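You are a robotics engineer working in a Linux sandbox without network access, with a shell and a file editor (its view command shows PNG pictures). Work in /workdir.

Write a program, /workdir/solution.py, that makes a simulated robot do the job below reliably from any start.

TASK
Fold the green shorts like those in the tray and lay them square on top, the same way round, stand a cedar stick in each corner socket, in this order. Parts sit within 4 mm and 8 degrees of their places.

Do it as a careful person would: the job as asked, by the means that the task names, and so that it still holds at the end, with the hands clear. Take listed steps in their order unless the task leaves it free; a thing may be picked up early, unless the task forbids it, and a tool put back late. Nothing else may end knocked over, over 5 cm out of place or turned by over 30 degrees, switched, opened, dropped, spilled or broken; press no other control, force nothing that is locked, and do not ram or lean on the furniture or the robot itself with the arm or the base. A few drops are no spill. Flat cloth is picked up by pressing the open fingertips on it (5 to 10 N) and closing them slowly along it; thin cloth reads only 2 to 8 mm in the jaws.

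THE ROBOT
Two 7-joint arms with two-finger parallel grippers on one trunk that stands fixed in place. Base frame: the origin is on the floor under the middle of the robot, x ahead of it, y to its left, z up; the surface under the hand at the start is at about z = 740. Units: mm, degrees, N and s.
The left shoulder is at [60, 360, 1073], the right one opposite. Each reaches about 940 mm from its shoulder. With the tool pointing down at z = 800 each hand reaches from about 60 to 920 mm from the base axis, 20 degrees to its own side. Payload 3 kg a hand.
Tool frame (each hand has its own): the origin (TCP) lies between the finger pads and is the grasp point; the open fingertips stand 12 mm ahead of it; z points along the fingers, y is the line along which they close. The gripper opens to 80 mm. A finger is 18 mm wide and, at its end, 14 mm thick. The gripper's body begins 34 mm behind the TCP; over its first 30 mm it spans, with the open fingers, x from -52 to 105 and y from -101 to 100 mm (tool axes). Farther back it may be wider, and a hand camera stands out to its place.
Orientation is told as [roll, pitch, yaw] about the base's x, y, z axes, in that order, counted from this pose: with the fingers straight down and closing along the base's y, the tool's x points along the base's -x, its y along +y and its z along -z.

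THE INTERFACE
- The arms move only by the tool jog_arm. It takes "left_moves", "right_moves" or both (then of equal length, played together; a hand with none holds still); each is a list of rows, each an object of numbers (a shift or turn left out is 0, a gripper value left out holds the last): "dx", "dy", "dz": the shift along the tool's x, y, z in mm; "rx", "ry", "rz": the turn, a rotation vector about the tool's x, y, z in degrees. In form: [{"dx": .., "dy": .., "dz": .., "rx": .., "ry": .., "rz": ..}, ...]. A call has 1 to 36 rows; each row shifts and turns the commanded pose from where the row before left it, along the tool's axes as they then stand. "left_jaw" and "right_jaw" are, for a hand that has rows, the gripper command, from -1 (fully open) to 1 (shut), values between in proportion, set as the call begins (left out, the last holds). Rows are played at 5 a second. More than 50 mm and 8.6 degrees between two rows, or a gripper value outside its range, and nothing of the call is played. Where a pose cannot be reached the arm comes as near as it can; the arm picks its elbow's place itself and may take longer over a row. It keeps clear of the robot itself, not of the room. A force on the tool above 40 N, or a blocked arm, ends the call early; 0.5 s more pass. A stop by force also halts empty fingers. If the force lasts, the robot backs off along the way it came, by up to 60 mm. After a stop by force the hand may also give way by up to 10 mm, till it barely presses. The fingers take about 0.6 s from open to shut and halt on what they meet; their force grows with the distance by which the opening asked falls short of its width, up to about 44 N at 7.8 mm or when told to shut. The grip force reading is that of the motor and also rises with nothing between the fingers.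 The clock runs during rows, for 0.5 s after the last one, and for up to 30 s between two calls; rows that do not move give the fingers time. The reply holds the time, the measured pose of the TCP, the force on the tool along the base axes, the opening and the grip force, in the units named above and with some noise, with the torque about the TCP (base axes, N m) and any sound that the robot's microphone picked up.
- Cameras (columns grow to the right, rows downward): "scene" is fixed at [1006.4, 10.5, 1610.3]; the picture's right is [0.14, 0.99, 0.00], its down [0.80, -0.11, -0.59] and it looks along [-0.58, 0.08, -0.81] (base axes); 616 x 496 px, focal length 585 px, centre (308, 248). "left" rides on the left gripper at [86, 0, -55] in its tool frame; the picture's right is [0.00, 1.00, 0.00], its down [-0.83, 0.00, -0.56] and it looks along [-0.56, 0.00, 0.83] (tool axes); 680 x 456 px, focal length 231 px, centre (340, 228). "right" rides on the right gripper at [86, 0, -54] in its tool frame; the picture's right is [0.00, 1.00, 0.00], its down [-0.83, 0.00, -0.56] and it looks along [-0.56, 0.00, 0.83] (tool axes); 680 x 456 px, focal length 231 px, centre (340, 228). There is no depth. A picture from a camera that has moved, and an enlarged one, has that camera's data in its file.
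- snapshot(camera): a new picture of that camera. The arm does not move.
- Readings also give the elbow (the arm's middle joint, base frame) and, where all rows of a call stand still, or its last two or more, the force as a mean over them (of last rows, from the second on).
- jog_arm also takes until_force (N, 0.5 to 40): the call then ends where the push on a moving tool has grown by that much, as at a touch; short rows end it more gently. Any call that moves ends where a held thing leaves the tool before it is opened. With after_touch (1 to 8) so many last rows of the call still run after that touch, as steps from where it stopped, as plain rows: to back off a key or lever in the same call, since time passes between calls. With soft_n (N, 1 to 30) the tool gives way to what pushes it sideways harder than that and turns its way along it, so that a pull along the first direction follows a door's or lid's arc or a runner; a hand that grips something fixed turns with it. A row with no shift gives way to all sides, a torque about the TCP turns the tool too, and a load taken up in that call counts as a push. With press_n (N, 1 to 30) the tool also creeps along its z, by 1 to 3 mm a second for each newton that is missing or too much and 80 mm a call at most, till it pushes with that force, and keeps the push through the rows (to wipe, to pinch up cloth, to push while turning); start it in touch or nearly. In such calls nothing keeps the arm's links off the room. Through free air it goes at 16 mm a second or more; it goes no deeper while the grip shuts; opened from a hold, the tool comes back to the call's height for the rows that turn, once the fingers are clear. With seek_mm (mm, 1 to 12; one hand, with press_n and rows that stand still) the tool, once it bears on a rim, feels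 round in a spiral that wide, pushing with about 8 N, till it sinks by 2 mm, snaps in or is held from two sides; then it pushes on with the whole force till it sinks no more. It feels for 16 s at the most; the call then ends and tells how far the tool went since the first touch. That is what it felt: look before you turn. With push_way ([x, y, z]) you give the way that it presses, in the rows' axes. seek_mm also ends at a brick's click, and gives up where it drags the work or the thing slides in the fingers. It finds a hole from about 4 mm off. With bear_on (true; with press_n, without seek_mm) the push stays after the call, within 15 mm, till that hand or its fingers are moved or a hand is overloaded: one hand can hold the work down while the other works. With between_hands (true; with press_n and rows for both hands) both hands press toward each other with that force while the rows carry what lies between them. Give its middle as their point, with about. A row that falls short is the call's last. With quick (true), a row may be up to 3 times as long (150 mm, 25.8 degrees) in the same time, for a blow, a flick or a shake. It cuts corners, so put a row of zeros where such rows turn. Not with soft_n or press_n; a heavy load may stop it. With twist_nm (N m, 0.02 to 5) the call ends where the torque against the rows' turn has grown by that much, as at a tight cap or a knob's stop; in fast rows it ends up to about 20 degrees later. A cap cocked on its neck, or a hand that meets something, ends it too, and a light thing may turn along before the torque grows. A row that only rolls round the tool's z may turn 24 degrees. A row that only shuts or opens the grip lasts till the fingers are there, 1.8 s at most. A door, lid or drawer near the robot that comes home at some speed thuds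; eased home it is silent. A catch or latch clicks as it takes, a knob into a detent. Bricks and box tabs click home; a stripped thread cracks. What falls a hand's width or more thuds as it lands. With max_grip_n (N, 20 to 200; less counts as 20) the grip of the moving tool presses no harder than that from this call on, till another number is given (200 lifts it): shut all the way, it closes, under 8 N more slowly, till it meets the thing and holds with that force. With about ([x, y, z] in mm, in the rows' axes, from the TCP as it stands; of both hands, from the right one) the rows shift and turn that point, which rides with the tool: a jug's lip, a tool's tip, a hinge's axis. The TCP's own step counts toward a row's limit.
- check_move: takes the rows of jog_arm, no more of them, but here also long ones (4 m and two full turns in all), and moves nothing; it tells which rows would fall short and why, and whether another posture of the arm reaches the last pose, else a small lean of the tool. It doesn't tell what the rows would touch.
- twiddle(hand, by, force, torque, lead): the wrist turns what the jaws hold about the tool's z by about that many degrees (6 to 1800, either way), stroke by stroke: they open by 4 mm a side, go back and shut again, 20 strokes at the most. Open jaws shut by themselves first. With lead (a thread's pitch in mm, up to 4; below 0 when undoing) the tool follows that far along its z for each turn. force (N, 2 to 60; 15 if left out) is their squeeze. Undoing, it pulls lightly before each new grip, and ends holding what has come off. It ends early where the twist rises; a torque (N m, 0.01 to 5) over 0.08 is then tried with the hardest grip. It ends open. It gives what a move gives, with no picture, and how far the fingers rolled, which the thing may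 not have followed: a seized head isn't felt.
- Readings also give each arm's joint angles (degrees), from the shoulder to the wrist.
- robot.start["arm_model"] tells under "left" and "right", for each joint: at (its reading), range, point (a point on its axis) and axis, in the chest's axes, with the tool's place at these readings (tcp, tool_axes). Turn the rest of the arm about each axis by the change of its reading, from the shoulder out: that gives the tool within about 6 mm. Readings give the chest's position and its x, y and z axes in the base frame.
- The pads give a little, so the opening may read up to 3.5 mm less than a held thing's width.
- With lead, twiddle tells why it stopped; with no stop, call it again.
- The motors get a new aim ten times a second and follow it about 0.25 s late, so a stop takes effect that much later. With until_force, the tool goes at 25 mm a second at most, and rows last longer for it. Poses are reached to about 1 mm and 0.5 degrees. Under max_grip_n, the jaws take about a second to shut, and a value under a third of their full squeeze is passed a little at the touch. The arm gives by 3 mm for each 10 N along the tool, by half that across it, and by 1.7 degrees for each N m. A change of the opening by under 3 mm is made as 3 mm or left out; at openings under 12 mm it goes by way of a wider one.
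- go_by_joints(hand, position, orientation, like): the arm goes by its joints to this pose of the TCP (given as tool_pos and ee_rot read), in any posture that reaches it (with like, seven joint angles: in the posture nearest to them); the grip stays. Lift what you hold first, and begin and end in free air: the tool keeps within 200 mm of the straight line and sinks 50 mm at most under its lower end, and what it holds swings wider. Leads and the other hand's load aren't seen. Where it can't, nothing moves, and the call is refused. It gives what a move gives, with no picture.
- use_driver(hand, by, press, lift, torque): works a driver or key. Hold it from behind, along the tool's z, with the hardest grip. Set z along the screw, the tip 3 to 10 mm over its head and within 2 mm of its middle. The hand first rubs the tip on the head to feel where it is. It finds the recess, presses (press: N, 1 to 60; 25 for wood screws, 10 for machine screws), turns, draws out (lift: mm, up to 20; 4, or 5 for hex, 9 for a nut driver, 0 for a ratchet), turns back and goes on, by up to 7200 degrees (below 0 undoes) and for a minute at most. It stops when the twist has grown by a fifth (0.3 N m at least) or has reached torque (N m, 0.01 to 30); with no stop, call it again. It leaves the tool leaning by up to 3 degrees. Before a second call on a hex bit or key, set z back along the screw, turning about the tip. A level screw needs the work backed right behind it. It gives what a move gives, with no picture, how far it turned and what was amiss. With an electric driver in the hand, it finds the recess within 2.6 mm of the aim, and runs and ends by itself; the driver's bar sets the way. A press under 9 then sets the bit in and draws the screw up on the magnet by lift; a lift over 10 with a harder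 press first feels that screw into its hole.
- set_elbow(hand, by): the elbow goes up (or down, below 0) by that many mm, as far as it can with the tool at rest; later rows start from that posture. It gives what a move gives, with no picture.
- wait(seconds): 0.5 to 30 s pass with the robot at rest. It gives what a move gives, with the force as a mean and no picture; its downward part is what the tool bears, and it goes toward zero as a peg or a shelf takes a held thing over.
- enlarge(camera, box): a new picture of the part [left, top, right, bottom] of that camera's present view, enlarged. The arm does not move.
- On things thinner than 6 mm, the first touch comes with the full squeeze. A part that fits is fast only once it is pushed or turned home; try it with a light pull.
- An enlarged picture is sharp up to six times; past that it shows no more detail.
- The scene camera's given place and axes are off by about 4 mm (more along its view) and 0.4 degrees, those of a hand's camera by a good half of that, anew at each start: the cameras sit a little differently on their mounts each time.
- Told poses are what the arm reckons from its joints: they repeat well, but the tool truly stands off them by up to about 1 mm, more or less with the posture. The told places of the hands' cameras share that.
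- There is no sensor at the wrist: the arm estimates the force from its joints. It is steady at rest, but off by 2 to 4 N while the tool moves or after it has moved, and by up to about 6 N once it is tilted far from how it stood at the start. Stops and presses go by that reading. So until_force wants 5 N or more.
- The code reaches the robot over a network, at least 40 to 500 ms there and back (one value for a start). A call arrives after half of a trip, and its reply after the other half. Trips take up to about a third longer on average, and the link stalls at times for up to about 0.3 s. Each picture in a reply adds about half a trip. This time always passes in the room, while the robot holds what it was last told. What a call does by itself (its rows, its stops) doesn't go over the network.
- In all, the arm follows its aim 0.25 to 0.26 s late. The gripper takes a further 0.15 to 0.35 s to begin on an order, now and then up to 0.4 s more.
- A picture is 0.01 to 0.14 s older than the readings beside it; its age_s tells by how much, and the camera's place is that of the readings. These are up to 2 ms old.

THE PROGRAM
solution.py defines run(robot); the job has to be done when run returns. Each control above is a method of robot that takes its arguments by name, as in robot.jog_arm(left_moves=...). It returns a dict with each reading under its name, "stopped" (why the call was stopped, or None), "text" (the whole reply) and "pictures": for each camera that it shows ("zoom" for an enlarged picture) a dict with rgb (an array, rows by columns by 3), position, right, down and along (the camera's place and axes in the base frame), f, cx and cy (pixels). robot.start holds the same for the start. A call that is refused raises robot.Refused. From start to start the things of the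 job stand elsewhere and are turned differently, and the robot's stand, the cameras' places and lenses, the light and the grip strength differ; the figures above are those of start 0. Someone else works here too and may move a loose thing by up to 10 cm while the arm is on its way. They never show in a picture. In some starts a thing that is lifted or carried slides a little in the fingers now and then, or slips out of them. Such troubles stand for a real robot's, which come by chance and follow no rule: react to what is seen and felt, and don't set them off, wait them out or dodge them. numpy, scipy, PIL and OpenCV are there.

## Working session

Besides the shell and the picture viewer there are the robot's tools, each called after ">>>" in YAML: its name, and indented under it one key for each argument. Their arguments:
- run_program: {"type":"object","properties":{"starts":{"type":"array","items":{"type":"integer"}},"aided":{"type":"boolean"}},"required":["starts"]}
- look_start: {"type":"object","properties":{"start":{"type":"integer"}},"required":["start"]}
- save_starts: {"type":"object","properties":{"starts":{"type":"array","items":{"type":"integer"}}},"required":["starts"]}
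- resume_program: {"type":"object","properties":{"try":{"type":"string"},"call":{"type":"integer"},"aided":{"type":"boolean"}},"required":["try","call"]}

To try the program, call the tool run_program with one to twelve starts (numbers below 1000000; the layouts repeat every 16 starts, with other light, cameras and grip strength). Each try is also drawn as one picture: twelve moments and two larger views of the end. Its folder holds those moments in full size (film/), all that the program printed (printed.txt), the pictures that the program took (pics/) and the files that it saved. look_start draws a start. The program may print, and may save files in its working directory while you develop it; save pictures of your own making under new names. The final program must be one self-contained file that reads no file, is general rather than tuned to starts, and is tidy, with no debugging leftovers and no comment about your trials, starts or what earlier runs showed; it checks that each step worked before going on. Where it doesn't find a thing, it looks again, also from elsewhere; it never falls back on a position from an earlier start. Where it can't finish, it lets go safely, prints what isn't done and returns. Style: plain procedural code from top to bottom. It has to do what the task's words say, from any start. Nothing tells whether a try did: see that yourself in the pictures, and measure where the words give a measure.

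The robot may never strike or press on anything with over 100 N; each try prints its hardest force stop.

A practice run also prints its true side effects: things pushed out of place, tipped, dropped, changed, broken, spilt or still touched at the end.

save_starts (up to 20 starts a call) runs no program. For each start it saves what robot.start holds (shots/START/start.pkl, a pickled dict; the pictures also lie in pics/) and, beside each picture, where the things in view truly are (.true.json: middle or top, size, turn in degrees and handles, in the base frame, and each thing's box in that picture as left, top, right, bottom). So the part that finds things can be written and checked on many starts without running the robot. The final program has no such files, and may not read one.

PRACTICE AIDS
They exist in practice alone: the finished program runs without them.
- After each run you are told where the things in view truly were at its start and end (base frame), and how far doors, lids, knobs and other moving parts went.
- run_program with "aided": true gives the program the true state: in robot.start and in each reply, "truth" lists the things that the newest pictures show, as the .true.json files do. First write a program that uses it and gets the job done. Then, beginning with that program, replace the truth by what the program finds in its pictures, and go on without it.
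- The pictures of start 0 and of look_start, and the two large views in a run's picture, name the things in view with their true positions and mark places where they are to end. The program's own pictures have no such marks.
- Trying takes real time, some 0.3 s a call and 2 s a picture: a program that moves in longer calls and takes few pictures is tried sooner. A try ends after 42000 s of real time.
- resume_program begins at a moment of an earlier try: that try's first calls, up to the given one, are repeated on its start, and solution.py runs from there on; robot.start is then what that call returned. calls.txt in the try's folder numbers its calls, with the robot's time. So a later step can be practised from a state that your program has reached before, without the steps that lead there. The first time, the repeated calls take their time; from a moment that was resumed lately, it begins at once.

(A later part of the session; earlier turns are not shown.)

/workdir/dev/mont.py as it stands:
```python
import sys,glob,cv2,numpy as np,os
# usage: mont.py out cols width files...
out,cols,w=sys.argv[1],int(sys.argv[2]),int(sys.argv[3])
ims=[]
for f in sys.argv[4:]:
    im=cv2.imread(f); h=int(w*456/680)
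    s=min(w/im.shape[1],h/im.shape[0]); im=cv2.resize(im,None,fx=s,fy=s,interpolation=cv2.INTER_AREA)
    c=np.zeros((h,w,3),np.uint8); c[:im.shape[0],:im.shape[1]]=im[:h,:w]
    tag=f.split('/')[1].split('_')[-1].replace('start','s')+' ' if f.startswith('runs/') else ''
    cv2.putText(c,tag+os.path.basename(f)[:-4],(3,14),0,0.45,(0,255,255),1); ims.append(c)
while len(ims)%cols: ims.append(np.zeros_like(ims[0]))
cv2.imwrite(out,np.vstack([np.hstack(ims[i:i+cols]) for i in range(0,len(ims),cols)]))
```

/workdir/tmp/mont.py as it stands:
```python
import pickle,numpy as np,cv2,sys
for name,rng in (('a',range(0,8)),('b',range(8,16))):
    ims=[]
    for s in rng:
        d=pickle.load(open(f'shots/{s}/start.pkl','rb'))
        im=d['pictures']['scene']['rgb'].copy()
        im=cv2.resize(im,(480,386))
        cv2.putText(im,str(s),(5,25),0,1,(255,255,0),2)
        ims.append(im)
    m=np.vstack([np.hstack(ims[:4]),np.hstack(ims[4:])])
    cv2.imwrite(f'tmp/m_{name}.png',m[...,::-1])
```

>>> run_program:
  starts: [12,11,15,10,14,5,9,4]
  aided: true

```text
start 12: the program ran to its end; ended at 14 s after 14 calls; force stops 0; side effects: none; picture: runs/006_start12/film.png
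truly, at the start (base frame, mm): green shorts middle [681.0, 309.0, 765.0], its own corners (two of the hem, then the upper outer ends) [[699.0, 230.0, 741.0], [724.0, 369.0, 741.0], [692.0, 346.0, 773.0], [699.0, 306.0, 750.0]], the middle of its top edge [732.0, 407.0, 751.0], 25% lying open; cedar stick middle [536.0, -179.0, 771.0], turned -34.0 degrees; cedar stick middle [495.0, -247.0, 771.0], turned 117.0 degrees; cedar stick middle [534.0, -57.0, 771.0], turned 56.0 degrees; cedar stick middle [490.0, 107.0, 771.0], turned 56.0 degrees; folded blue shorts middle [786.0, -98.0, 770.0], turned -89.0 degrees; folded beige shorts middle [770.0, -109.0, 754.0], turned -91.0 degrees; storage tray middle [785.0, -100.0, 758.0], turned -90.0 degrees
truly, at the end (base frame, mm): green shorts middle [681.0, 309.0, 765.0], its own corners (two of the hem, then the upper outer ends) [[699.0, 230.0, 741.0], [724.0, 369.0, 741.0], [692.0, 346.0, 773.0], [699.0, 306.0, 750.0]], the middle of its top edge [732.0, 407.0, 751.0], 25% lying open; cedar stick middle [536.0, -179.0, 771.0], turned -34.0 degrees; cedar stick middle [495.0, -247.0, 771.0], turned 117.0 degrees; cedar stick middle [534.0, -57.0, 771.0], turned 56.0 degrees; cedar stick middle [490.0, 107.0, 771.0], turned 56.0 degrees; folded blue shorts middle [781.0, -98.0, 770.0], turned -89.0 degrees; folded beige shorts middle [764.0, -109.0, 754.0], turned -91.0 degrees; storage tray middle [766.0, -101.0, 758.0], turned -90.0 degrees
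n [[699.0, 230.0, 741.0], [724.0, 369.0, 741.0], [692.0, 346.0, 773.0], [699.0, 306.0, 750.0]] neck [732.0, 407.0, 751.0] top 818.0 open 0.25 {}
   TRUE [681.0, 309.0, 765.0] own [[699.0, 230.0, 741.0], [724.0, 369.0, 741.0], [692.0, 346.0, 773.0], [699.0, 306.0, 750.0]] neck [732.0, 407.0, 751.0] top 818.0 open 0.25 {}
 t 3.8 right [612.9, -100.2, 776.8] [-0.2, 0.0, -0.2] F [-1.9, -0.2, -1.2] w 0.0 gf 18.9 None
pulled t 6.2 right [581.2, -100.7, 778.3] [0.1, 0.0, 0.1] F [4.2, 0.3, -0.8] w 0.0 gf 18.7 None
   TRUE [681.0, 309.0, 765.0] own [[699.0, 230.0, 741.0], [724.0, 369.0, 741.0], [692.0, 346.0, 773.0], [699.0, 306.0, 750.0]] neck [732.0, 407.0, 751.0] top 818.0 open 0.25 {}
[('green shorts', [681.0, 309.0, 765.0]), ('cedar stick', [536.0, -179.0, 771.0]), ('cedar stick', [495.0, -247.0, 771.0]), ('cedar stick', [534.0, -57.0, 771.0]), ('cedar stick', [490.0, 107.0, 771.0]), ('folded beige shorts', [751.0, -110.0, 754.0]), ('folded blue shorts', [767.0, -99.0, 770.0]), ('storage tray', [766.0, -101.0, 758.0])]
 t 8.2 right [704.1, -99.5, 804.9] [0.1, 0.2, 0.1] F [-1.4, -0.1, 0.3] w 0.0 gf 18.6 None
STOPPED stopped in row 7 (right hand): the force on the tool changed by as much as was asked; the commanded pose now lies on the row's line, as far along as the tool got
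on pile t 10.2 right [703.8, -99.3, 790.0] [0.0, 0.2, 0.1] F [-2.0, -0.6, 3.5] w 0.0 gf 18.7 stopped in row 7 (right hand): the force on the tool changed by as much as was asked; the commanded pose now lies on the row's line, as far along as the tool got
slid t 12.0 right [734.1, -99.4, 789.3] [-0.1, -0.1, 0.1] F [-2.5, -0.1, 5.6] w 0.0 gf 19.3 None
   TRUE [681.0, 309.0, 765.0] own [[699.0, 230.0, 741.0], [724.0, 369.0, 741.0], [692.0, 346.0, 773.0], [699.0, 306.0, 750.0]] neck [732.0, 407.0, 751.0] top 818.0 open 0.25 {}
[('green shorts', [681.0, 309.0, 765.0]), ('cedar stick', [536.0, -179.0, 771.0]), ('cedar stick', [495.0, -247.0, 771.0]), ('cedar stick', [534.0, -57.0, 771.0]), ('cedar stick', [490.0, 107.0, 771.0]), ('folded blue shorts', [781.0, -98.0, 769.0]), ('storage tray', [766.0, -101.0, 758.0]), ('folded beige shorts', [764.0, -109.0, 754.0])]
   TRUE [681.0, 309.0, 765.0] own [[699.0, 230.0, 741.0], [724.0, 369.0, 741.0], [692.0, 346.0, 773.0], [699.0, 306.0, 750.0]] neck [732.0, 407.0, 751.0] top 818.0 open 0.25 {}
left hand would fall short: row 1 (row 1: the arm would meet the other arm; short by 77.0 mm and 22.0 degrees; no clear posture reaches the last pose from here)

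start 11: the program ran to its end; ended at 29 s after 12 calls; force stops 0; side effects: wk shorts is still touched; picture: runs/006_start11/film.png
truly, at the start (base frame, mm): green shorts middle [556.0, 377.0, 765.0], its own corners (two of the hem, then the upper outer ends) [[611.0, 317.0, 741.0], [565.0, 450.0, 741.0], [547.0, 414.0, 773.0], [573.0, 382.0, 750.0]], the middle of its top edge [553.0, 487.0, 751.0], 25% lying open; cedar stick middle [308.0, -240.0, 771.0], turned 68.0 degrees; cedar stick middle [409.0, 78.0, 771.0], turned -10.0 degrees; cedar stick middle [332.0, -163.0, 771.0], turned -84.0 degrees; cedar stick middle [301.0, -25.0, 771.0], turned 142.0 degrees; folded blue shorts middle [586.0, -148.0, 770.0], turned -89.0 degrees; folded beige shorts middle [570.0, -159.0, 754.0], turned -91.0 degrees; storage tray middle [585.0, -150.0, 758.0], turned -90.0 degrees
truly, at the end (base frame, mm): green shorts middle [507.0, 209.0, 1207.0], its own corners (two of the hem, then the upper outer ends) [[482.0, 284.0, 928.0], [480.0, 219.0, 1278.0], [524.0, 180.0, 1290.0], [534.0, 206.0, 1267.0]], the middle of its top edge [466.0, 222.0, 1311.0], 13% lying open; cedar stick middle [308.0, -240.0, 771.0], turned 68.0 degrees; cedar stick middle [409.0, 78.0, 771.0], turned -10.0 degrees; cedar stick middle [332.0, -163.0, 771.0], turned -84.0 degrees; cedar stick middle [301.0, -25.0, 771.0], turned 142.0 degrees; folded blue shorts middle [586.0, -148.0, 770.0], turned -89.0 degrees; folded beige shorts middle [570.0, -159.0, 754.0], turned -91.0 degrees; storage tray middle [585.0, -150.0, 758.0], turned -90.0 degrees
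start 11
STOPPED stopped in row 5 (left hand): the force on the tool changed by as much as was asked; the commanded pose now lies on the row's line, as far along as the tool got
touch t 5.1 left [554.2, 456.9, 766.1] [0.1, 0.1, 91.4] F [2.2, -0.1, 3.8] w 80.0 gf 0.1 stopped in row 5 (left hand): the force on the tool changed by as much as was asked; the commanded pose now lies on the row's line, as far along as the tool got
shut t 8.5 left [555.1, 457.4, 766.9] [-0.3, 0.0, 91.6] F [2.2, 0.7, 8.1] w 10.2 gf 40.3 None
 t 15.1 left [481.5, 199.2, 1316.1] [0.4, -0.3, 90.2] F [0.6, 0.3, -1.4] w 9.5 gf 37.2 None
   TRUE [487.0, 161.0, 1213.0] own [[555.0, 170.0, 933.0], [497.0, 194.0, 1274.0], [462.0, 151.0, 1303.0], [485.0, 138.0, 1279.0]] neck [504.0, 216.0, 1303.0] top 1350.0 open 0.13 {}
   TRUE [449.0, 193.0, 1211.0] own [[473.0, 122.0, 930.0], [479.0, 183.0, 1277.0], [432.0, 219.0, 1299.0], [423.0, 194.0, 1274.0]] neck [497.0, 178.0, 1309.0] top 1354.0 open 0.13 {}
   TRUE [472.0, 228.0, 1209.0] own [[399.0, 201.0, 929.0], [461.0, 200.0, 1278.0], [500.0, 245.0, 1294.0], [474.0, 254.0, 1270.0]] neck [458.0, 184.0, 1310.0] top 1354.0 open 0.13 {}
   TRUE [507.0, 209.0, 1208.0] own [[484.0, 283.0, 928.0], [480.0, 219.0, 1278.0], [524.0, 180.0, 1290.0], [534.0, 206.0, 1267.0]] neck [466.0, 222.0, 1311.0] top 1354.0 open 0.13 {}
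   TRUE [507.0, 208.0, 1207.0] own [[481.0, 283.0, 928.0], [480.0, 219.0, 1278.0], [524.0, 180.0, 1290.0], [534.0, 206.0, 1267.0]] neck [466.0, 222.0, 1311.0] top 1354.0 open 0.13 {}

start 15: the program ran to its end; ended at 29 s after 12 calls; force stops 0; side effects: wk shorts is still touched; picture: runs/006_start15/film.png
truly, at the start (base frame, mm): green shorts middle [537.0, 290.0, 765.0], its own corners (two of the hem, then the upper outer ends) [[555.0, 211.0, 741.0], [580.0, 350.0, 741.0], [548.0, 327.0, 773.0], [555.0, 287.0, 750.0]], the middle of its top edge [588.0, 388.0, 751.0], 25% lying open; cedar stick middle [353.0, 115.0, 771.0], turned -119.0 degrees; cedar stick middle [356.0, 29.0, 771.0], turned 131.0 degrees; cedar stick middle [338.0, -95.0, 771.0], turned 128.0 degrees; cedar stick middle [396.0, -305.0, 771.0], turned 8.0 degrees; folded blue shorts middle [636.0, -148.0, 770.0], turned -89.0 degrees; folded beige shorts middle [620.0, -159.0, 754.0], turned -91.0 degrees; storage tray middle [635.0, -150.0, 758.0], turned -90.0 degrees
truly, at the end (base frame, mm): green shorts middle [488.0, 197.0, 1117.0], its own corners (two of the hem, then the upper outer ends) [[515.0, 265.0, 873.0], [482.0, 211.0, 879.0], [408.0, 198.0, 1131.0], [482.0, 194.0, 1192.0]], the middle of its top edge [459.0, 209.0, 1286.0], 13% lying open; cedar stick middle [353.0, 115.0, 771.0], turned -119.0 degrees; cedar stick middle [356.0, 29.0, 771.0], turned 131.0 degrees; cedar stick middle [338.0, -95.0, 771.0], turned 128.0 degrees; cedar stick middle [396.0, -305.0, 771.0], turned 8.0 degrees; folded blue shorts middle [636.0, -148.0, 770.0], turned -89.0 degrees; folded beige shorts middle [620.0, -159.0, 754.0], turned -91.0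 degrees; storage tray middle [635.0, -150.0, 758.0], turned -90.0 degrees
start 15
STOPPED stopped in row 5 (left hand): the force on the tool changed by as much as was asked; the commanded pose now lies on the row's line, as far along as the tool got
touch t 4.7 left [574.8, 360.1, 768.0] [0.1, -0.2, 62.4] F [1.1, -0.3, 3.2] w 40.0 gf 0.1 stopped in row 5 (left hand): the force on the tool changed by as much as was asked; the commanded pose now lies on the row's line, as far along as the tool got
shut t 7.5 left [574.9, 361.4, 768.4] [-0.4, 0.1, 62.3] F [0.4, 0.5, 8.7] w 9.9 gf 36.6 None
 t 13.7 left [483.4, 197.0, 1315.4] [0.3, -0.4, 90.1] F [-0.5, 0.6, -3.3] w 7.4 gf 28.0 None
   TRUE [485.0, 183.0, 1115.0] own [[556.0, 155.0, 876.0], [502.0, 183.0, 877.0], [487.0, 263.0, 1127.0], [479.0, 187.0, 1190.0]] neck [497.0, 219.0, 1288.0] top 1321.0 open 0.13 {}
   TRUE [467.0, 203.0, 1118.0] own [[435.0, 139.0, 875.0], [470.0, 190.0, 880.0], [548.0, 203.0, 1131.0], [474.0, 206.0, 1194.0]] neck [502.0, 186.0, 1291.0] top 1325.0 open 0.13 {}
   TRUE [482.0, 209.0, 1117.0] own [[412.0, 236.0, 874.0], [465.0, 203.0, 879.0], [482.0, 128.0, 1132.0], [485.0, 203.0, 1193.0]] neck [467.0, 177.0, 1289.0] top 1325.0 open 0.13 {}
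   TRUE [487.0, 197.0, 1117.0] own [[517.0, 267.0, 873.0], [483.0, 214.0, 879.0], [407.0, 201.0, 1131.0], [482.0, 195.0, 1192.0]] neck [459.0, 209.0, 1286.0] top 1324.0 open 0.13 {}
   TRUE [488.0, 196.0, 1117.0] own [[520.0, 263.0, 872.0], [483.0, 212.0, 879.0], [408.0, 200.0, 1131.0], [482.0, 194.0, 1193.0]] neck [459.0, 209.0, 1286.0] top 1324.0 open 0.13 {}

start 10: the program ran to its end; ended at 27 s after 11 calls; force stops 0; side effects: wk shorts is still touched; picture: runs/006_start10/film.png
truly, at the start (base frame, mm): green shorts middle [623.0, 313.0, 765.0], its own corners (two of the hem, then the upper outer ends) [[670.0, 246.0, 741.0], [641.0, 384.0, 741.0], [619.0, 351.0, 773.0], [641.0, 316.0, 750.0]], the middle of its top edge [634.0, 423.0, 751.0], 25% lying open; cedar stick middle [354.0, -73.0, 771.0], turned 155.0 degrees; cedar stick middle [398.0, -181.0, 771.0], turned 17.0 degrees; cedar stick middle [371.0, -325.0, 771.0], turned 37.0 degrees; cedar stick middle [383.0, -127.0, 771.0], turned -107.0 degrees; folded blue shorts middle [636.0, -198.0, 770.0], turned -89.0 degrees; folded beige shorts middle [620.0, -209.0, 754.0], turned -91.0 degrees; storage tray middle [635.0, -200.0, 758.0], turned -90.0 degrees
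truly, at the end (base frame, mm): green shorts middle [488.0, 198.0, 1133.0], its own corners (two of the hem, then the upper outer ends) [[516.0, 250.0, 899.0], [491.0, 195.0, 892.0], [409.0, 215.0, 1128.0], [492.0, 181.0, 1209.0]], the middle of its top edge [446.0, 221.0, 1276.0], 13% lying open; cedar stick middle [354.0, -73.0, 771.0], turned 155.0 degrees; cedar stick middle [398.0, -181.0, 771.0], turned 17.0 degrees; cedar stick middle [371.0, -325.0, 771.0], turned 37.0 degrees; cedar stick middle [383.0, -127.0, 771.0], turned -107.0 degrees; folded blue shorts middle [636.0, -198.0, 770.0], turned -89.0 degrees; folded beige shorts middle [620.0, -209.0, 754.0], turned -91.0 degrees; storage tray middle [635.0, -200.0, 758.0], turned -90.0 degrees
start 10
shut t 8.6 left [628.7, 372.5, 789.8] [0.1, -0.1, 84.3] F [-0.2, 0.2, 1.8] w 8.8 gf 12.1 None
 t 14.8 left [479.2, 201.4, 1319.9] [0.0, 0.3, 90.0] F [-1.2, -0.9, -0.8] w 8.6 gf 10.9 None
   TRUE [480.0, 184.0, 1138.0] own [[537.0, 150.0, 907.0], [475.0, 173.0, 897.0], [488.0, 272.0, 1131.0], [459.0, 176.0, 1215.0]] neck [496.0, 235.0, 1275.0] top 1334.0 open 0.13 {}
   TRUE [466.0, 202.0, 1136.0] own [[441.0, 147.0, 903.0], [460.0, 207.0, 895.0], [549.0, 192.0, 1128.0], [460.0, 221.0, 1213.0]] neck [512.0, 182.0, 1275.0] top 1332.0 open 0.13 {}
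   TRUE [481.0, 212.0, 1135.0] own [[427.0, 238.0, 901.0], [486.0, 217.0, 893.0], [472.0, 130.0, 1127.0], [500.0, 216.0, 1211.0]] neck [461.0, 167.0, 1275.0] top 1330.0 open 0.13 {}
   TRUE [488.0, 199.0, 1133.0] own [[517.0, 253.0, 899.0], [492.0, 196.0, 892.0], [408.0, 212.0, 1128.0], [493.0, 181.0, 1209.0]] neck [445.0, 220.0, 1276.0] top 1330.0 open 0.13 {}
   TRUE [488.0, 198.0, 1133.0] own [[516.0, 251.0, 899.0], [491.0, 195.0, 892.0], [408.0, 214.0, 1128.0], [492.0, 181.0, 1209.0]] neck [445.0, 221.0, 1276.0] top 1330.0 open 0.13 {}

start 14: the program ran to its end; ended at 26 s after 12 calls; force stops 0; side effects: wk shorts is still touched; picture: runs/006_start14/film.png
truly, at the start (base frame, mm): green shorts middle [569.0, 223.0, 765.0], its own corners (two of the hem, then the upper outer ends) [[581.0, 142.0, 741.0], [617.0, 279.0, 741.0], [583.0, 259.0, 773.0], [586.0, 218.0, 750.0]], the middle of its top edge [628.0, 316.0, 751.0], 25% lying open; cedar stick middle [447.0, -145.0, 771.0], turned 115.0 degrees; cedar stick middle [392.0, -155.0, 771.0], turned 10.0 degrees; cedar stick middle [451.0, -231.0, 771.0], turned -74.0 degrees; cedar stick middle [428.0, -301.0, 771.0], turned -135.0 degrees; folded blue shorts middle [686.0, -298.0, 770.0], turned -89.0 degrees; folded beige shorts middle [670.0, -309.0, 754.0], turned -91.0 degrees; storage tray middle [685.0, -300.0, 758.0], turned -90.0 degrees
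truly, at the end (base frame, mm): green shorts middle [500.0, 201.0, 1110.0], its own corners (two of the hem, then the upper outer ends) [[518.0, 280.0, 868.0], [508.0, 215.0, 862.0], [450.0, 225.0, 1135.0], [493.0, 207.0, 1180.0]], the middle of its top edge [474.0, 202.0, 1302.0], 13% lying open; cedar stick middle [447.0, -145.0, 771.0], turned 115.0 degrees; cedar stick middle [392.0, -155.0, 771.0], turned 10.0 degrees; cedar stick middle [451.0, -231.0, 771.0], turned -74.0 degrees; cedar stick middle [428.0, -301.0, 771.0], turned -135.0 degrees
start 14
STOPPED stopped in row 7 (left hand): the force on the tool changed by as much as was asked; the commanded pose now lies on the row's line, as far along as the tool got
touch t 4.9 left [626.3, 312.0, 763.0] [0.1, -0.2, 57.7] F [-0.8, 0.1, 3.0] w 45.1 gf 0.2 stopped in row 7 (left hand): the force on the tool changed by as much as was asked; the commanded pose now lies on the row's line, as far along as the tool got
shut t 7.1 left [626.1, 312.1, 761.2] [0.0, -0.1, 57.6] F [-1.7, 0.5, 5.8] w 6.6 gf 24.1 None
 t 13.1 left [480.2, 200.6, 1316.7] [-0.1, 0.1, 89.9] F [-0.1, -0.1, -2.0] w 6.2 gf 22.4 None
   TRUE [484.0, 174.0, 1116.0] own [[560.0, 179.0, 881.0], [487.0, 161.0, 864.0], [505.0, 237.0, 1134.0], [482.0, 179.0, 1183.0]] neck [483.0, 210.0, 1299.0] top 1338.0 open 0.13 {}
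   TRUE [460.0, 196.0, 1115.0] own [[463.0, 113.0, 878.0], [458.0, 179.0, 865.0], [515.0, 179.0, 1136.0], [465.0, 194.0, 1184.0]] neck [489.0, 199.0, 1302.0] top 1339.0 open 0.13 {}
   TRUE [476.0, 221.0, 1113.0] own [[392.0, 221.0, 874.0], [460.0, 227.0, 863.0], [458.0, 166.0, 1135.0], [472.0, 215.0, 1182.0]] neck [478.0, 193.0, 1302.0] top 1340.0 open 0.13 {}
   TRUE [500.0, 201.0, 1110.0] own [[517.0, 283.0, 869.0], [509.0, 217.0, 862.0], [450.0, 224.0, 1135.0], [493.0, 208.0, 1180.0]] neck [474.0, 202.0, 1302.0] top 1338.0 open 0.13 {}
   TRUE [500.0, 201.0, 1110.0] own [[516.0, 280.0, 868.0], [508.0, 215.0, 862.0], [450.0, 224.0, 1135.0], [493.0, 207.0, 1180.0]] neck [474.0, 202.0, 1302.0] top 1338.0 open 0.13 {}

start 5: the program ran to its end; ended at 25 s after 11 calls; force stops 0; side effects: wk shorts is still touched; picture: runs/006_start5/film.png
truly, at the start (base frame, mm): green shorts middle [621.0, 341.0, 765.0], its own corners (two of the hem, then the upper outer ends) [[640.0, 262.0, 741.0], [664.0, 401.0, 741.0], [632.0, 378.0, 773.0], [639.0, 338.0, 750.0]], the middle of its top edge [672.0, 439.0, 751.0], 25% lying open; cedar stick middle [404.0, -62.0, 771.0], turned -96.0 degrees; cedar stick middle [423.0, -200.0, 771.0], turned 123.0 degrees; cedar stick middle [511.0, 68.0, 771.0], turned 6.0 degrees; cedar stick middle [446.0, -334.0, 771.0], turned 35.0 degrees; folded blue shorts middle [686.0, -198.0, 770.0], turned -89.0 degrees; folded beige shorts middle [670.0, -209.0, 754.0], turned -91.0 degrees; storage tray middle [685.0, -200.0, 758.0], turned -90.0 degrees
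truly, at the end (base frame, mm): green shorts middle [501.0, 203.0, 1124.0], its own corners (two of the hem, then the upper outer ends) [[522.0, 273.0, 881.0], [525.0, 229.0, 879.0], [430.0, 208.0, 1143.0], [528.0, 209.0, 1179.0]], the middle of its top edge [474.0, 206.0, 1291.0], 13% lying open; cedar stick middle [404.0, -62.0, 771.0], turned -96.0 degrees; cedar stick middle [423.0, -200.0, 771.0], turned 123.0 degrees; cedar stick middle [511.0, 68.0, 771.0], turned 6.0 degrees; cedar stick middle [446.0, -334.0, 771.0], turned 35.0 degrees; folded blue shorts middle [686.0, -198.0, 770.0], turned -89.0 degrees
start 5
shut t 5.7 left [664.7, 425.3, 774.9] [0.0, 0.3, 62.4] F [-1.7, 1.5, 1.0] w 5.0 gf 24.1 None
 t 12.1 left [479.8, 197.3, 1318.4] [-0.1, -0.4, 90.1] F [0.0, 2.8, -1.7] w 5.0 gf 24.1 None
   TRUE [492.0, 176.0, 1125.0] own [[575.0, 164.0, 885.0], [520.0, 159.0, 881.0], [489.0, 249.0, 1143.0], [498.0, 149.0, 1181.0]] neck [488.0, 207.0, 1290.0] top 1345.0 open 0.13 {}
   TRUE [459.0, 193.0, 1125.0] own [[452.0, 123.0, 883.0], [442.0, 165.0, 880.0], [531.0, 196.0, 1144.0], [434.0, 185.0, 1181.0]] neck [489.0, 192.0, 1292.0] top 1345.0 open 0.13 {}
   TRUE [474.0, 221.0, 1124.0] own [[403.0, 232.0, 882.0], [444.0, 242.0, 879.0], [476.0, 149.0, 1143.0], [467.0, 247.0, 1179.0]] neck [474.0, 193.0, 1291.0] top 1344.0 open 0.13 {}
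   TRUE [501.0, 204.0, 1124.0] own [[520.0, 273.0, 881.0], [525.0, 231.0, 879.0], [430.0, 207.0, 1143.0], [527.0, 209.0, 1179.0]] neck [474.0, 206.0, 1291.0] top 1344.0 open 0.13 {}
   TRUE [501.0, 203.0, 1124.0] own [[521.0, 273.0, 881.0], [525.0, 230.0, 879.0], [430.0, 207.0, 1143.0], [527.0, 209.0, 1179.0]] neck [474.0, 206.0, 1291.0] top 1344.0 open 0.13 {}

start 9: the program ran to its end; ended at 35 s after 18 calls; force stops 0; side effects: wk shorts is still touched; picture: runs/006_start9/film.png
truly, at the start (base frame, mm): green shorts middle [463.0, 287.0, 765.0], its own corners (two of the hem, then the upper outer ends) [[503.0, 216.0, 741.0], [488.0, 356.0, 741.0], [463.0, 325.0, 773.0], [481.0, 288.0, 750.0]], the middle of its top edge [485.0, 395.0, 751.0], 25% lying open; cedar stick middle [282.0, -164.0, 771.0], turned -129.0 degrees; cedar stick middle [252.0, -71.0, 771.0], turned -87.0 degrees; cedar stick middle [262.0, 116.0, 771.0], turned -14.0 degrees; cedar stick middle [236.0, -267.0, 771.0], turned 46.0 degrees; folded blue shorts middle [536.0, -148.0, 770.0], turned -89.0 degrees; folded beige shorts middle [520.0, -159.0, 754.0], turned -91.0 degrees; storage tray middle [535.0, -150.0, 758.0], turned -90.0 degrees
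truly, at the end (base frame, mm): green shorts middle [473.0, 20.0, 1149.0], its own corners (two of the hem, then the upper outer ends) [[478.0, -10.0, 866.0], [508.0, -63.0, 1044.0], [474.0, -26.0, 1314.0], [416.0, 81.0, 1035.0]], the middle of its top edge [435.0, 46.0, 1203.0], 11% lying open; cedar stick middle [282.0, -164.0, 771.0], turned -129.0 degrees; cedar stick middle [252.0, -71.0, 771.0], turned -87.0 degrees; cedar stick middle [262.0, 116.0, 771.0], turned -14.0 degrees; cedar stick middle [236.0, -267.0, 771.0], turned 46.0 degrees
start 9
STOPPED stopped in row 6 (left hand): the force on the tool changed by as much as was asked; the commanded pose now lies on the row's line, as far along as the tool got
touch t 4.2 left [482.6, 374.4, 766.2] [-0.7, -0.1, -11.7] F [-1.6, -0.5, 3.0] w 80.0 gf 0.0 stopped in row 6 (left hand): the force on the tool changed by as much as was asked; the commanded pose now lies on the row's line, as far along as the tool got
shut t 7.2 left [482.2, 374.2, 766.3] [0.1, -0.2, -11.7] F [-0.7, -1.8, 7.5] w 8.1 gf 37.3 None
 t 15.3 left [481.5, 151.8, 1315.9] [0.2, -0.1, -179.9] F [0.2, -0.6, -2.9] w 7.8 gf 35.7 None
   TRUE [487.0, 149.0, 1128.0] own [[414.0, 146.0, 880.0], [518.0, 116.0, 893.0], [502.0, 108.0, 1168.0], [482.0, 131.0, 1171.0]] neck [479.0, 149.0, 1300.0] top 1349.0 open 0.12 {}
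   TRUE [484.0, 162.0, 1129.0] own [[404.0, 166.0, 884.0], [509.0, 122.0, 893.0], [507.0, 117.0, 1165.0], [471.0, 173.0, 1168.0]] neck [479.0, 149.0, 1300.0] top 1349.0 open 0.11 {}
shut t 21.5 right [493.0, 129.3, 1178.7] [-144.3, 89.8, 125.4] F [-0.7, 4.0, 0.1] w 4.6 gf 41.7 None
   TRUE [479.0, 161.0, 1128.0] own [[402.0, 149.0, 882.0], [499.0, 114.0, 896.0], [490.0, 112.0, 1168.0], [465.0, 173.0, 1166.0]] neck [479.0, 149.0, 1300.0] top 1349.0 open 0.11 {}
 t 24.9 right [478.6, -4.8, 1318.8] [28.2, 89.7, -61.6] F [0.6, 15.3, -4.2] w 4.6 gf 41.7 None
   TRUE [472.0, 72.0, 1187.0] own [[466.0, 98.0, 884.0], [499.0, -50.0, 1042.0], [468.0, -20.0, 1314.0], [458.0, 101.0, 1178.0]] neck [477.0, 143.0, 1302.0] top 1361.0 open 0.12 {}
   TRUE [471.0, 72.0, 1187.0] own [[463.0, 96.0, 884.0], [483.0, -52.0, 1042.0], [468.0, -20.0, 1314.0], [458.0, 100.0, 1178.0]] neck [477.0, 143.0, 1302.0] top 1361.0 open 0.13 {}
   TRUE [472.0, 72.0, 1187.0] own [[461.0, 96.0, 883.0], [496.0, -45.0, 1041.0], [468.0, -20.0, 1314.0], [458.0, 100.0, 1178.0]] neck [477.0, 143.0, 1302.0] top 1361.0 open 0.12 {}
 t 33.2 left [478.5, 314.5, 1238.8] [66.3, 71.7, 175.8] F [3.2, 0.7, 0.4] w 79.8 gf 0.0 None
   TRUE [474.0, 18.0, 1149.0] own [[482.0, -18.0, 866.0], [507.0, -66.0, 1044.0], [474.0, -27.0, 1314.0], [418.0, 79.0, 1034.0]] neck [436.0, 45.0, 1202.0] top 1347.0 open 0.11 {}
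 t 34.8 left [462.5, 306.4, 1235.0] [69.0, 73.1, -179.2] F [2.7, 2.4, 1.4] w 79.8 gf 0.0 None
   TRUE [473.0, 20.0, 1149.0] own [[480.0, -9.0, 866.0], [508.0, -62.0, 1043.0], [474.0, -26.0, 1314.0], [416.0, 81.0, 1035.0]] neck [435.0, 46.0, 1203.0] top 1347.0 open 0.11 {}

start 4: the program ran to its end; ended at 40 s after 25 calls; force stops 0; side effects: wk shorts is still touched; picture: runs/006_start4/film.png
truly, at the start (base frame, mm): green shorts middle [672.0, 314.0, 765.0], its own corners (two of the hem, then the upper outer ends) [[681.0, 233.0, 741.0], [721.0, 369.0, 741.0], [686.0, 349.0, 773.0], [689.0, 308.0, 750.0]], the middle of its top edge [733.0, 405.0, 751.0], 25% lying open; cedar stick middle [413.0, -273.0, 771.0], turned 174.0 degrees; cedar stick middle [450.0, 24.0, 771.0], turned -94.0 degrees; cedar stick middle [431.0, -187.0, 771.0], turned -157.0 degrees; cedar stick middle [403.0, -97.0, 771.0], turned 63.0 degrees; folded blue shorts middle [686.0, -198.0, 770.0], turned -89.0 degrees; folded beige shorts middle [670.0, -209.0, 754.0], turned -91.0 degrees; storage tray middle [685.0, -200.0, 758.0], turned -90.0 degrees
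truly, at the end (base frame, mm): green shorts middle [478.0, -1.0, 1306.0], its own corners (two of the hem, then the upper outer ends) [[464.0, -115.0, 1103.0], [492.0, -38.0, 1367.0], [448.0, 21.0, 1307.0], [493.0, 26.0, 1441.0]], the middle of its top edge [485.0, 53.0, 1346.0], 11% lying open; cedar stick middle [413.0, -273.0, 771.0], turned 174.0 degrees; cedar stick middle [450.0, 24.0, 771.0], turned -94.0 degrees; cedar stick middle [431.0, -187.0, 771.0], turned -157.0 degrees; cedar stick middle [403.0, -97.0, 771.0], turned 63.0 degrees
 0.14 {}
   TRUE [480.0, 164.0, 1186.0] own [[419.0, 140.0, 886.0], [489.0, 122.0, 1273.0], [501.0, 185.0, 1253.0], [474.0, 162.0, 1229.0]] neck [479.0, 145.0, 1300.0] top 1351.0 open 0.12 {}
shut t 21.8 right [449.0, 149.5, 1235.9] [-159.2, 89.9, 110.4] F [-0.5, -0.2, 1.3] w 13.1 gf 35.2 None
   TRUE [474.0, 165.0, 1187.0] own [[425.0, 144.0, 890.0], [477.0, 129.0, 1266.0], [489.0, 178.0, 1245.0], [451.0, 162.0, 1232.0]] neck [479.0, 145.0, 1300.0] top 1350.0 open 0.12 {}
 t 24.6 right [477.9, -12.3, 1328.9] [14.3, 90.0, -74.8] F [-1.8, 15.6, -4.7] w 6.7 gf 12.5 None
 t 31.4 left [481.0, 333.7, 1251.5] [74.3, 70.1, -175.3] F [-1.2, -5.1, 2.6] w 79.6 gf 0.0 None
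   TRUE [479.0, 1.0, 1309.0] own [[463.0, -116.0, 1108.0], [493.0, -34.0, 1371.0], [448.0, 23.0, 1311.0], [493.0, 30.0, 1445.0]] neck [484.0, 56.0, 1350.0] top 1489.0 open 0.11 {}
 t 32.9 left [473.5, 330.2, 1250.1] [74.9, 71.1, -173.6] F [-0.7, -2.7, 2.5] w 79.6 gf 0.1 None
   TRUE [478.0, 2.0, 1309.0] own [[459.0, -113.0, 1107.0], [492.0, -34.0, 1371.0], [448.0, 25.0, 1311.0], [493.0, 29.0, 1445.0]] neck [484.0, 56.0, 1350.0] top 1489.0 open 0.11 {}
 t 34.2 left [476.0, 329.9, 1250.9] [76.1, 70.7, -172.6] F [-3.2, -2.9, 2.2] w 79.6 gf 0.0 None
   TRUE [478.0, 2.0, 1309.0] own [[460.0, -113.0, 1107.0], [492.0, -34.0, 1371.0], [448.0, 25.0, 1311.0], [493.0, 30.0, 1445.0]] neck [484.0, 56.0, 1350.0] top 1489.0 open 0.11 {}
   TRUE [478.0, 2.0, 1309.0] own [[461.0, -113.0, 1107.0], [492.0, -34.0, 1371.0], [448.0, 24.0, 1311.0], [493.0, 30.0, 1445.0]] neck [484.0, 56.0, 1350.0] top 1489.0 open 0.11 {}
shut t 37.8 left [472.6, 304.1, 1260.9] [75.6, 72.6, -175.6] F [1.3, -0.9, 2.5] w 0.0 gf 27.6 None
   TRUE [478.0, 2.0, 1309.0] own [[461.0, -113.0, 1107.0], [492.0, -34.0, 1371.0], [448.0, 25.0, 1311.0], [493.0, 30.0, 1445.0]] neck [484.0, 56.0, 1350.0] top 1489.0 open 0.11 {}
 t 39.2 left [473.2, 299.8, 1260.1] [75.4, 73.2, -176.1] F [0.9, -0.3, 2.8] w 0.0 gf 27.4 None
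   TRUE [478.0, -1.0, 1306.0] own [[462.0, -114.0, 1103.0], [492.0, -38.0, 1367.0], [448.0, 22.0, 1307.0], [493.0, 26.0, 1441.0]] neck [485.0, 53.0, 1346.0] top 1486.0 open 0.11 {}
   TRUE [477.0, -3.0, 1306.0] own [[459.0, -119.0, 1104.0], [491.0, -38.0, 1367.0], [447.0, 20.0, 1307.0], [492.0, 26.0, 1441.0]] neck [483.0, 52.0, 1346.0] top 1486.0 open 0.11 {}
   TRUE [477.0, -2.0, 1306.0] own [[460.0, -118.0, 1104.0], [492.0, -38.0, 1367.0], [447.0, 20.0, 1307.0], [492.0, 26.0, 1441.0]] neck [484.0, 52.0, 1346.0] top 1486.0 open 0.11 {}
```

```bash
cd /workdir; ls -ld --time-style=full-iso runs/006* | awk '{print $7,$9}'
```

```text
01:09:58.151416644 runs/006_start10
01:12:17.003422501 runs/006_start11
01:00:00.415391433 runs/006_start12
01:09:47.027416175 runs/006_start14
01:10:33.903418152 runs/006_start15
01:12:40.911423509 runs/006_start4
01:09:33.587415608 runs/006_start5
01:12:26.503422902 runs/006_start9
```

```bash
cd /workdir
python3 dev/mont.py tmp/m.png 5 400 $(for s in 15 14 5; do ls runs/006_start$s/pics/*zoom.png; done); python3 - <<'E'
import cv2,glob,numpy as np
rows=[]
for s in (15,14,5):
    fs=sorted(glob.glob(f'/workdir/runs/006_start{s}/pics/*zoom.png'))
    rows.append(np.hstack([cv2.imread(f)[:,190:490] if i<4 else cv2.imread(f)[:,110:570] for i,f in enumerate(fs)]))
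m=np.vstack(rows); m=np.clip(255*(m/255.)**0.75,0,255).astype(np.uint8)
cv2.imwrite('/workdir/tmp/m.png',m)
E
```

```text
(no output)
```

View /workdir/tmp/m.png

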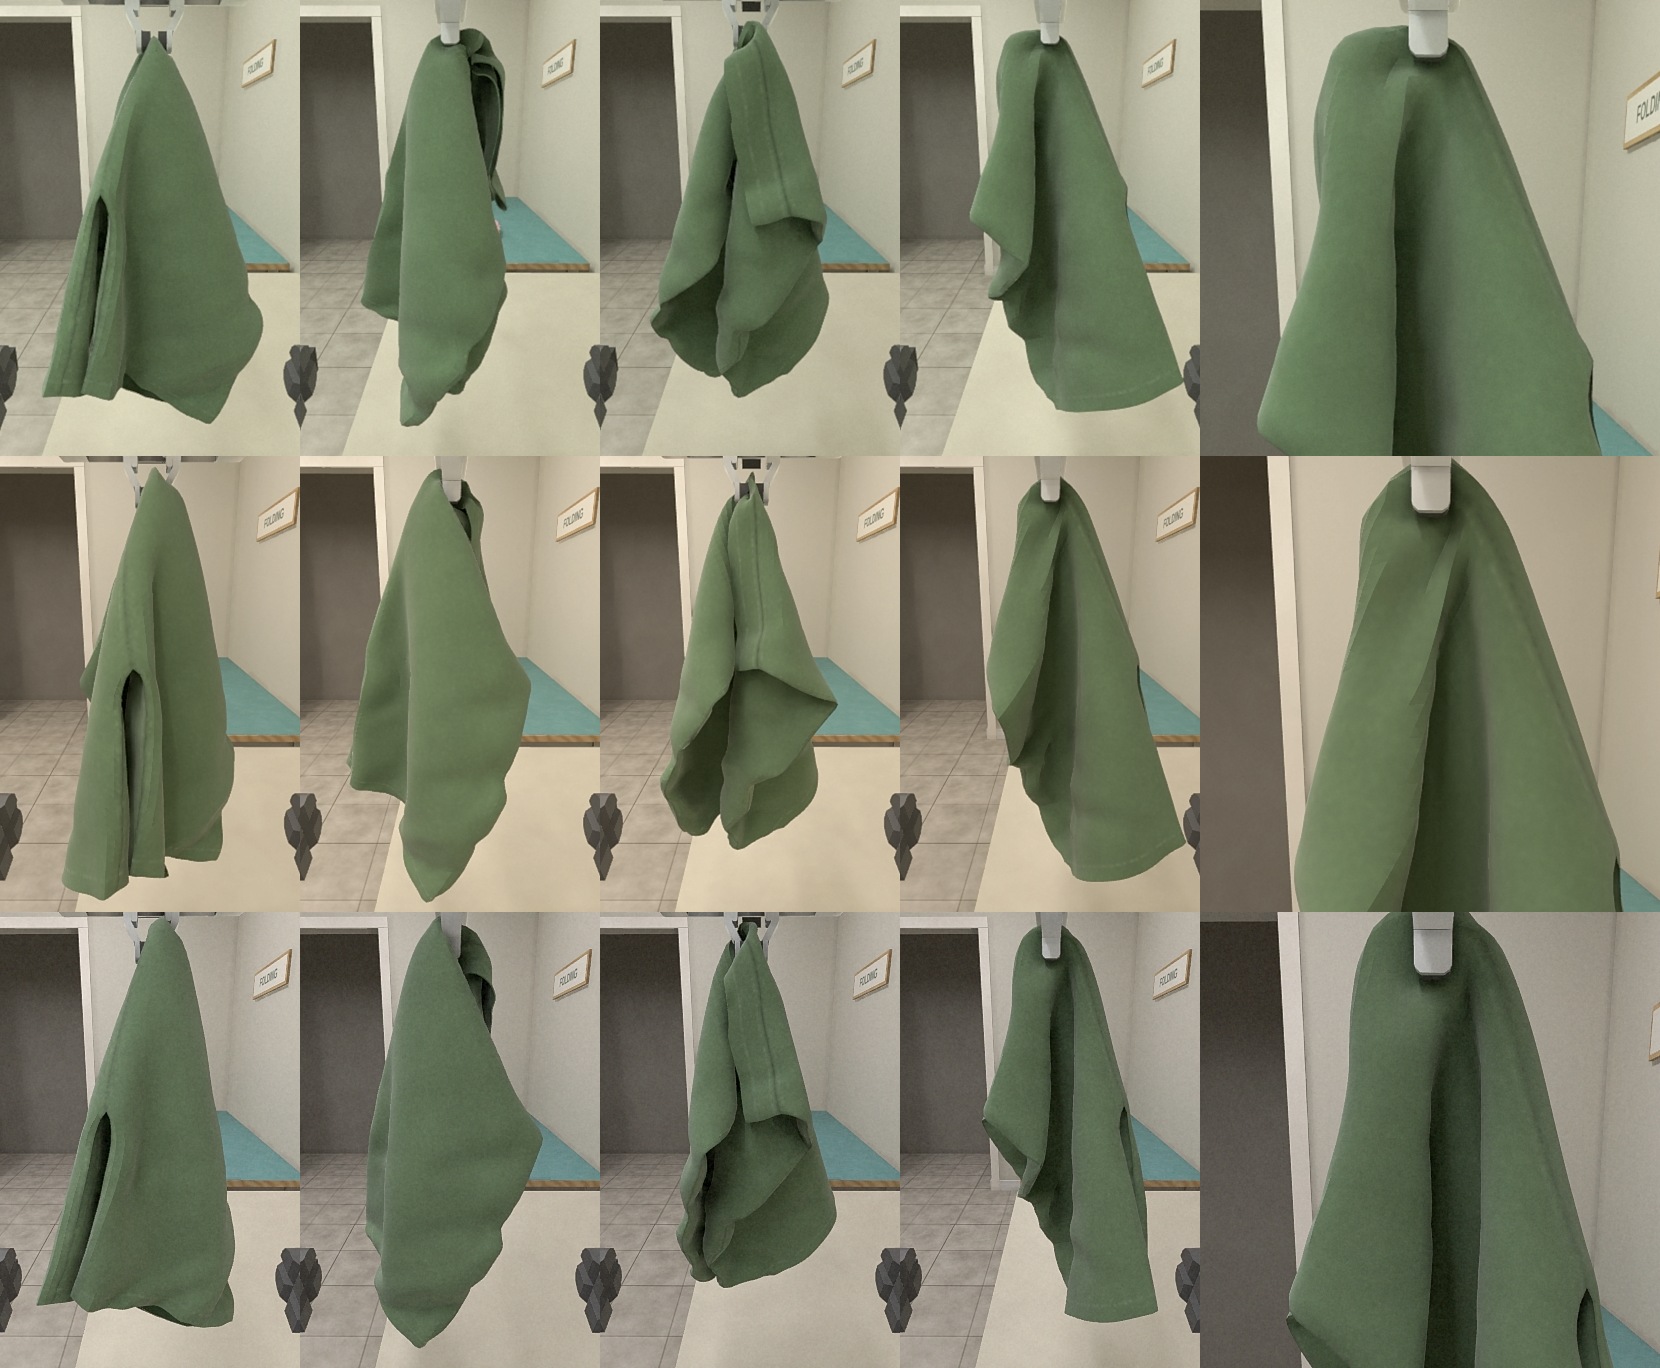

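```bash
cd /workdir; python3 - <<'E'
import cv2,glob,numpy as np
a=[]
for s in (15,14,5,10):
    fs=sorted(glob.glob(f'/workdir/runs/006_start{s}/pics/*zoom.png'))
    im=cv2.imread(fs[2])[0:300,270:440]
    im=cv2.resize(im,None,fx=2.6,fy=2.6,interpolation=cv2.INTER_CUBIC)
    a.append(np.clip((im.astype(float)-15)*1.9,0,255).astype(np.uint8))
cv2.imwrite('tmp/m.png',np.hstack(a))
E
python3 dev/mont.py tmp/m2.png 3 600 runs/006_start12/pics/00[234]*.png runs/006_start9/pics/*zoom.png
```

```text
(no output)
```

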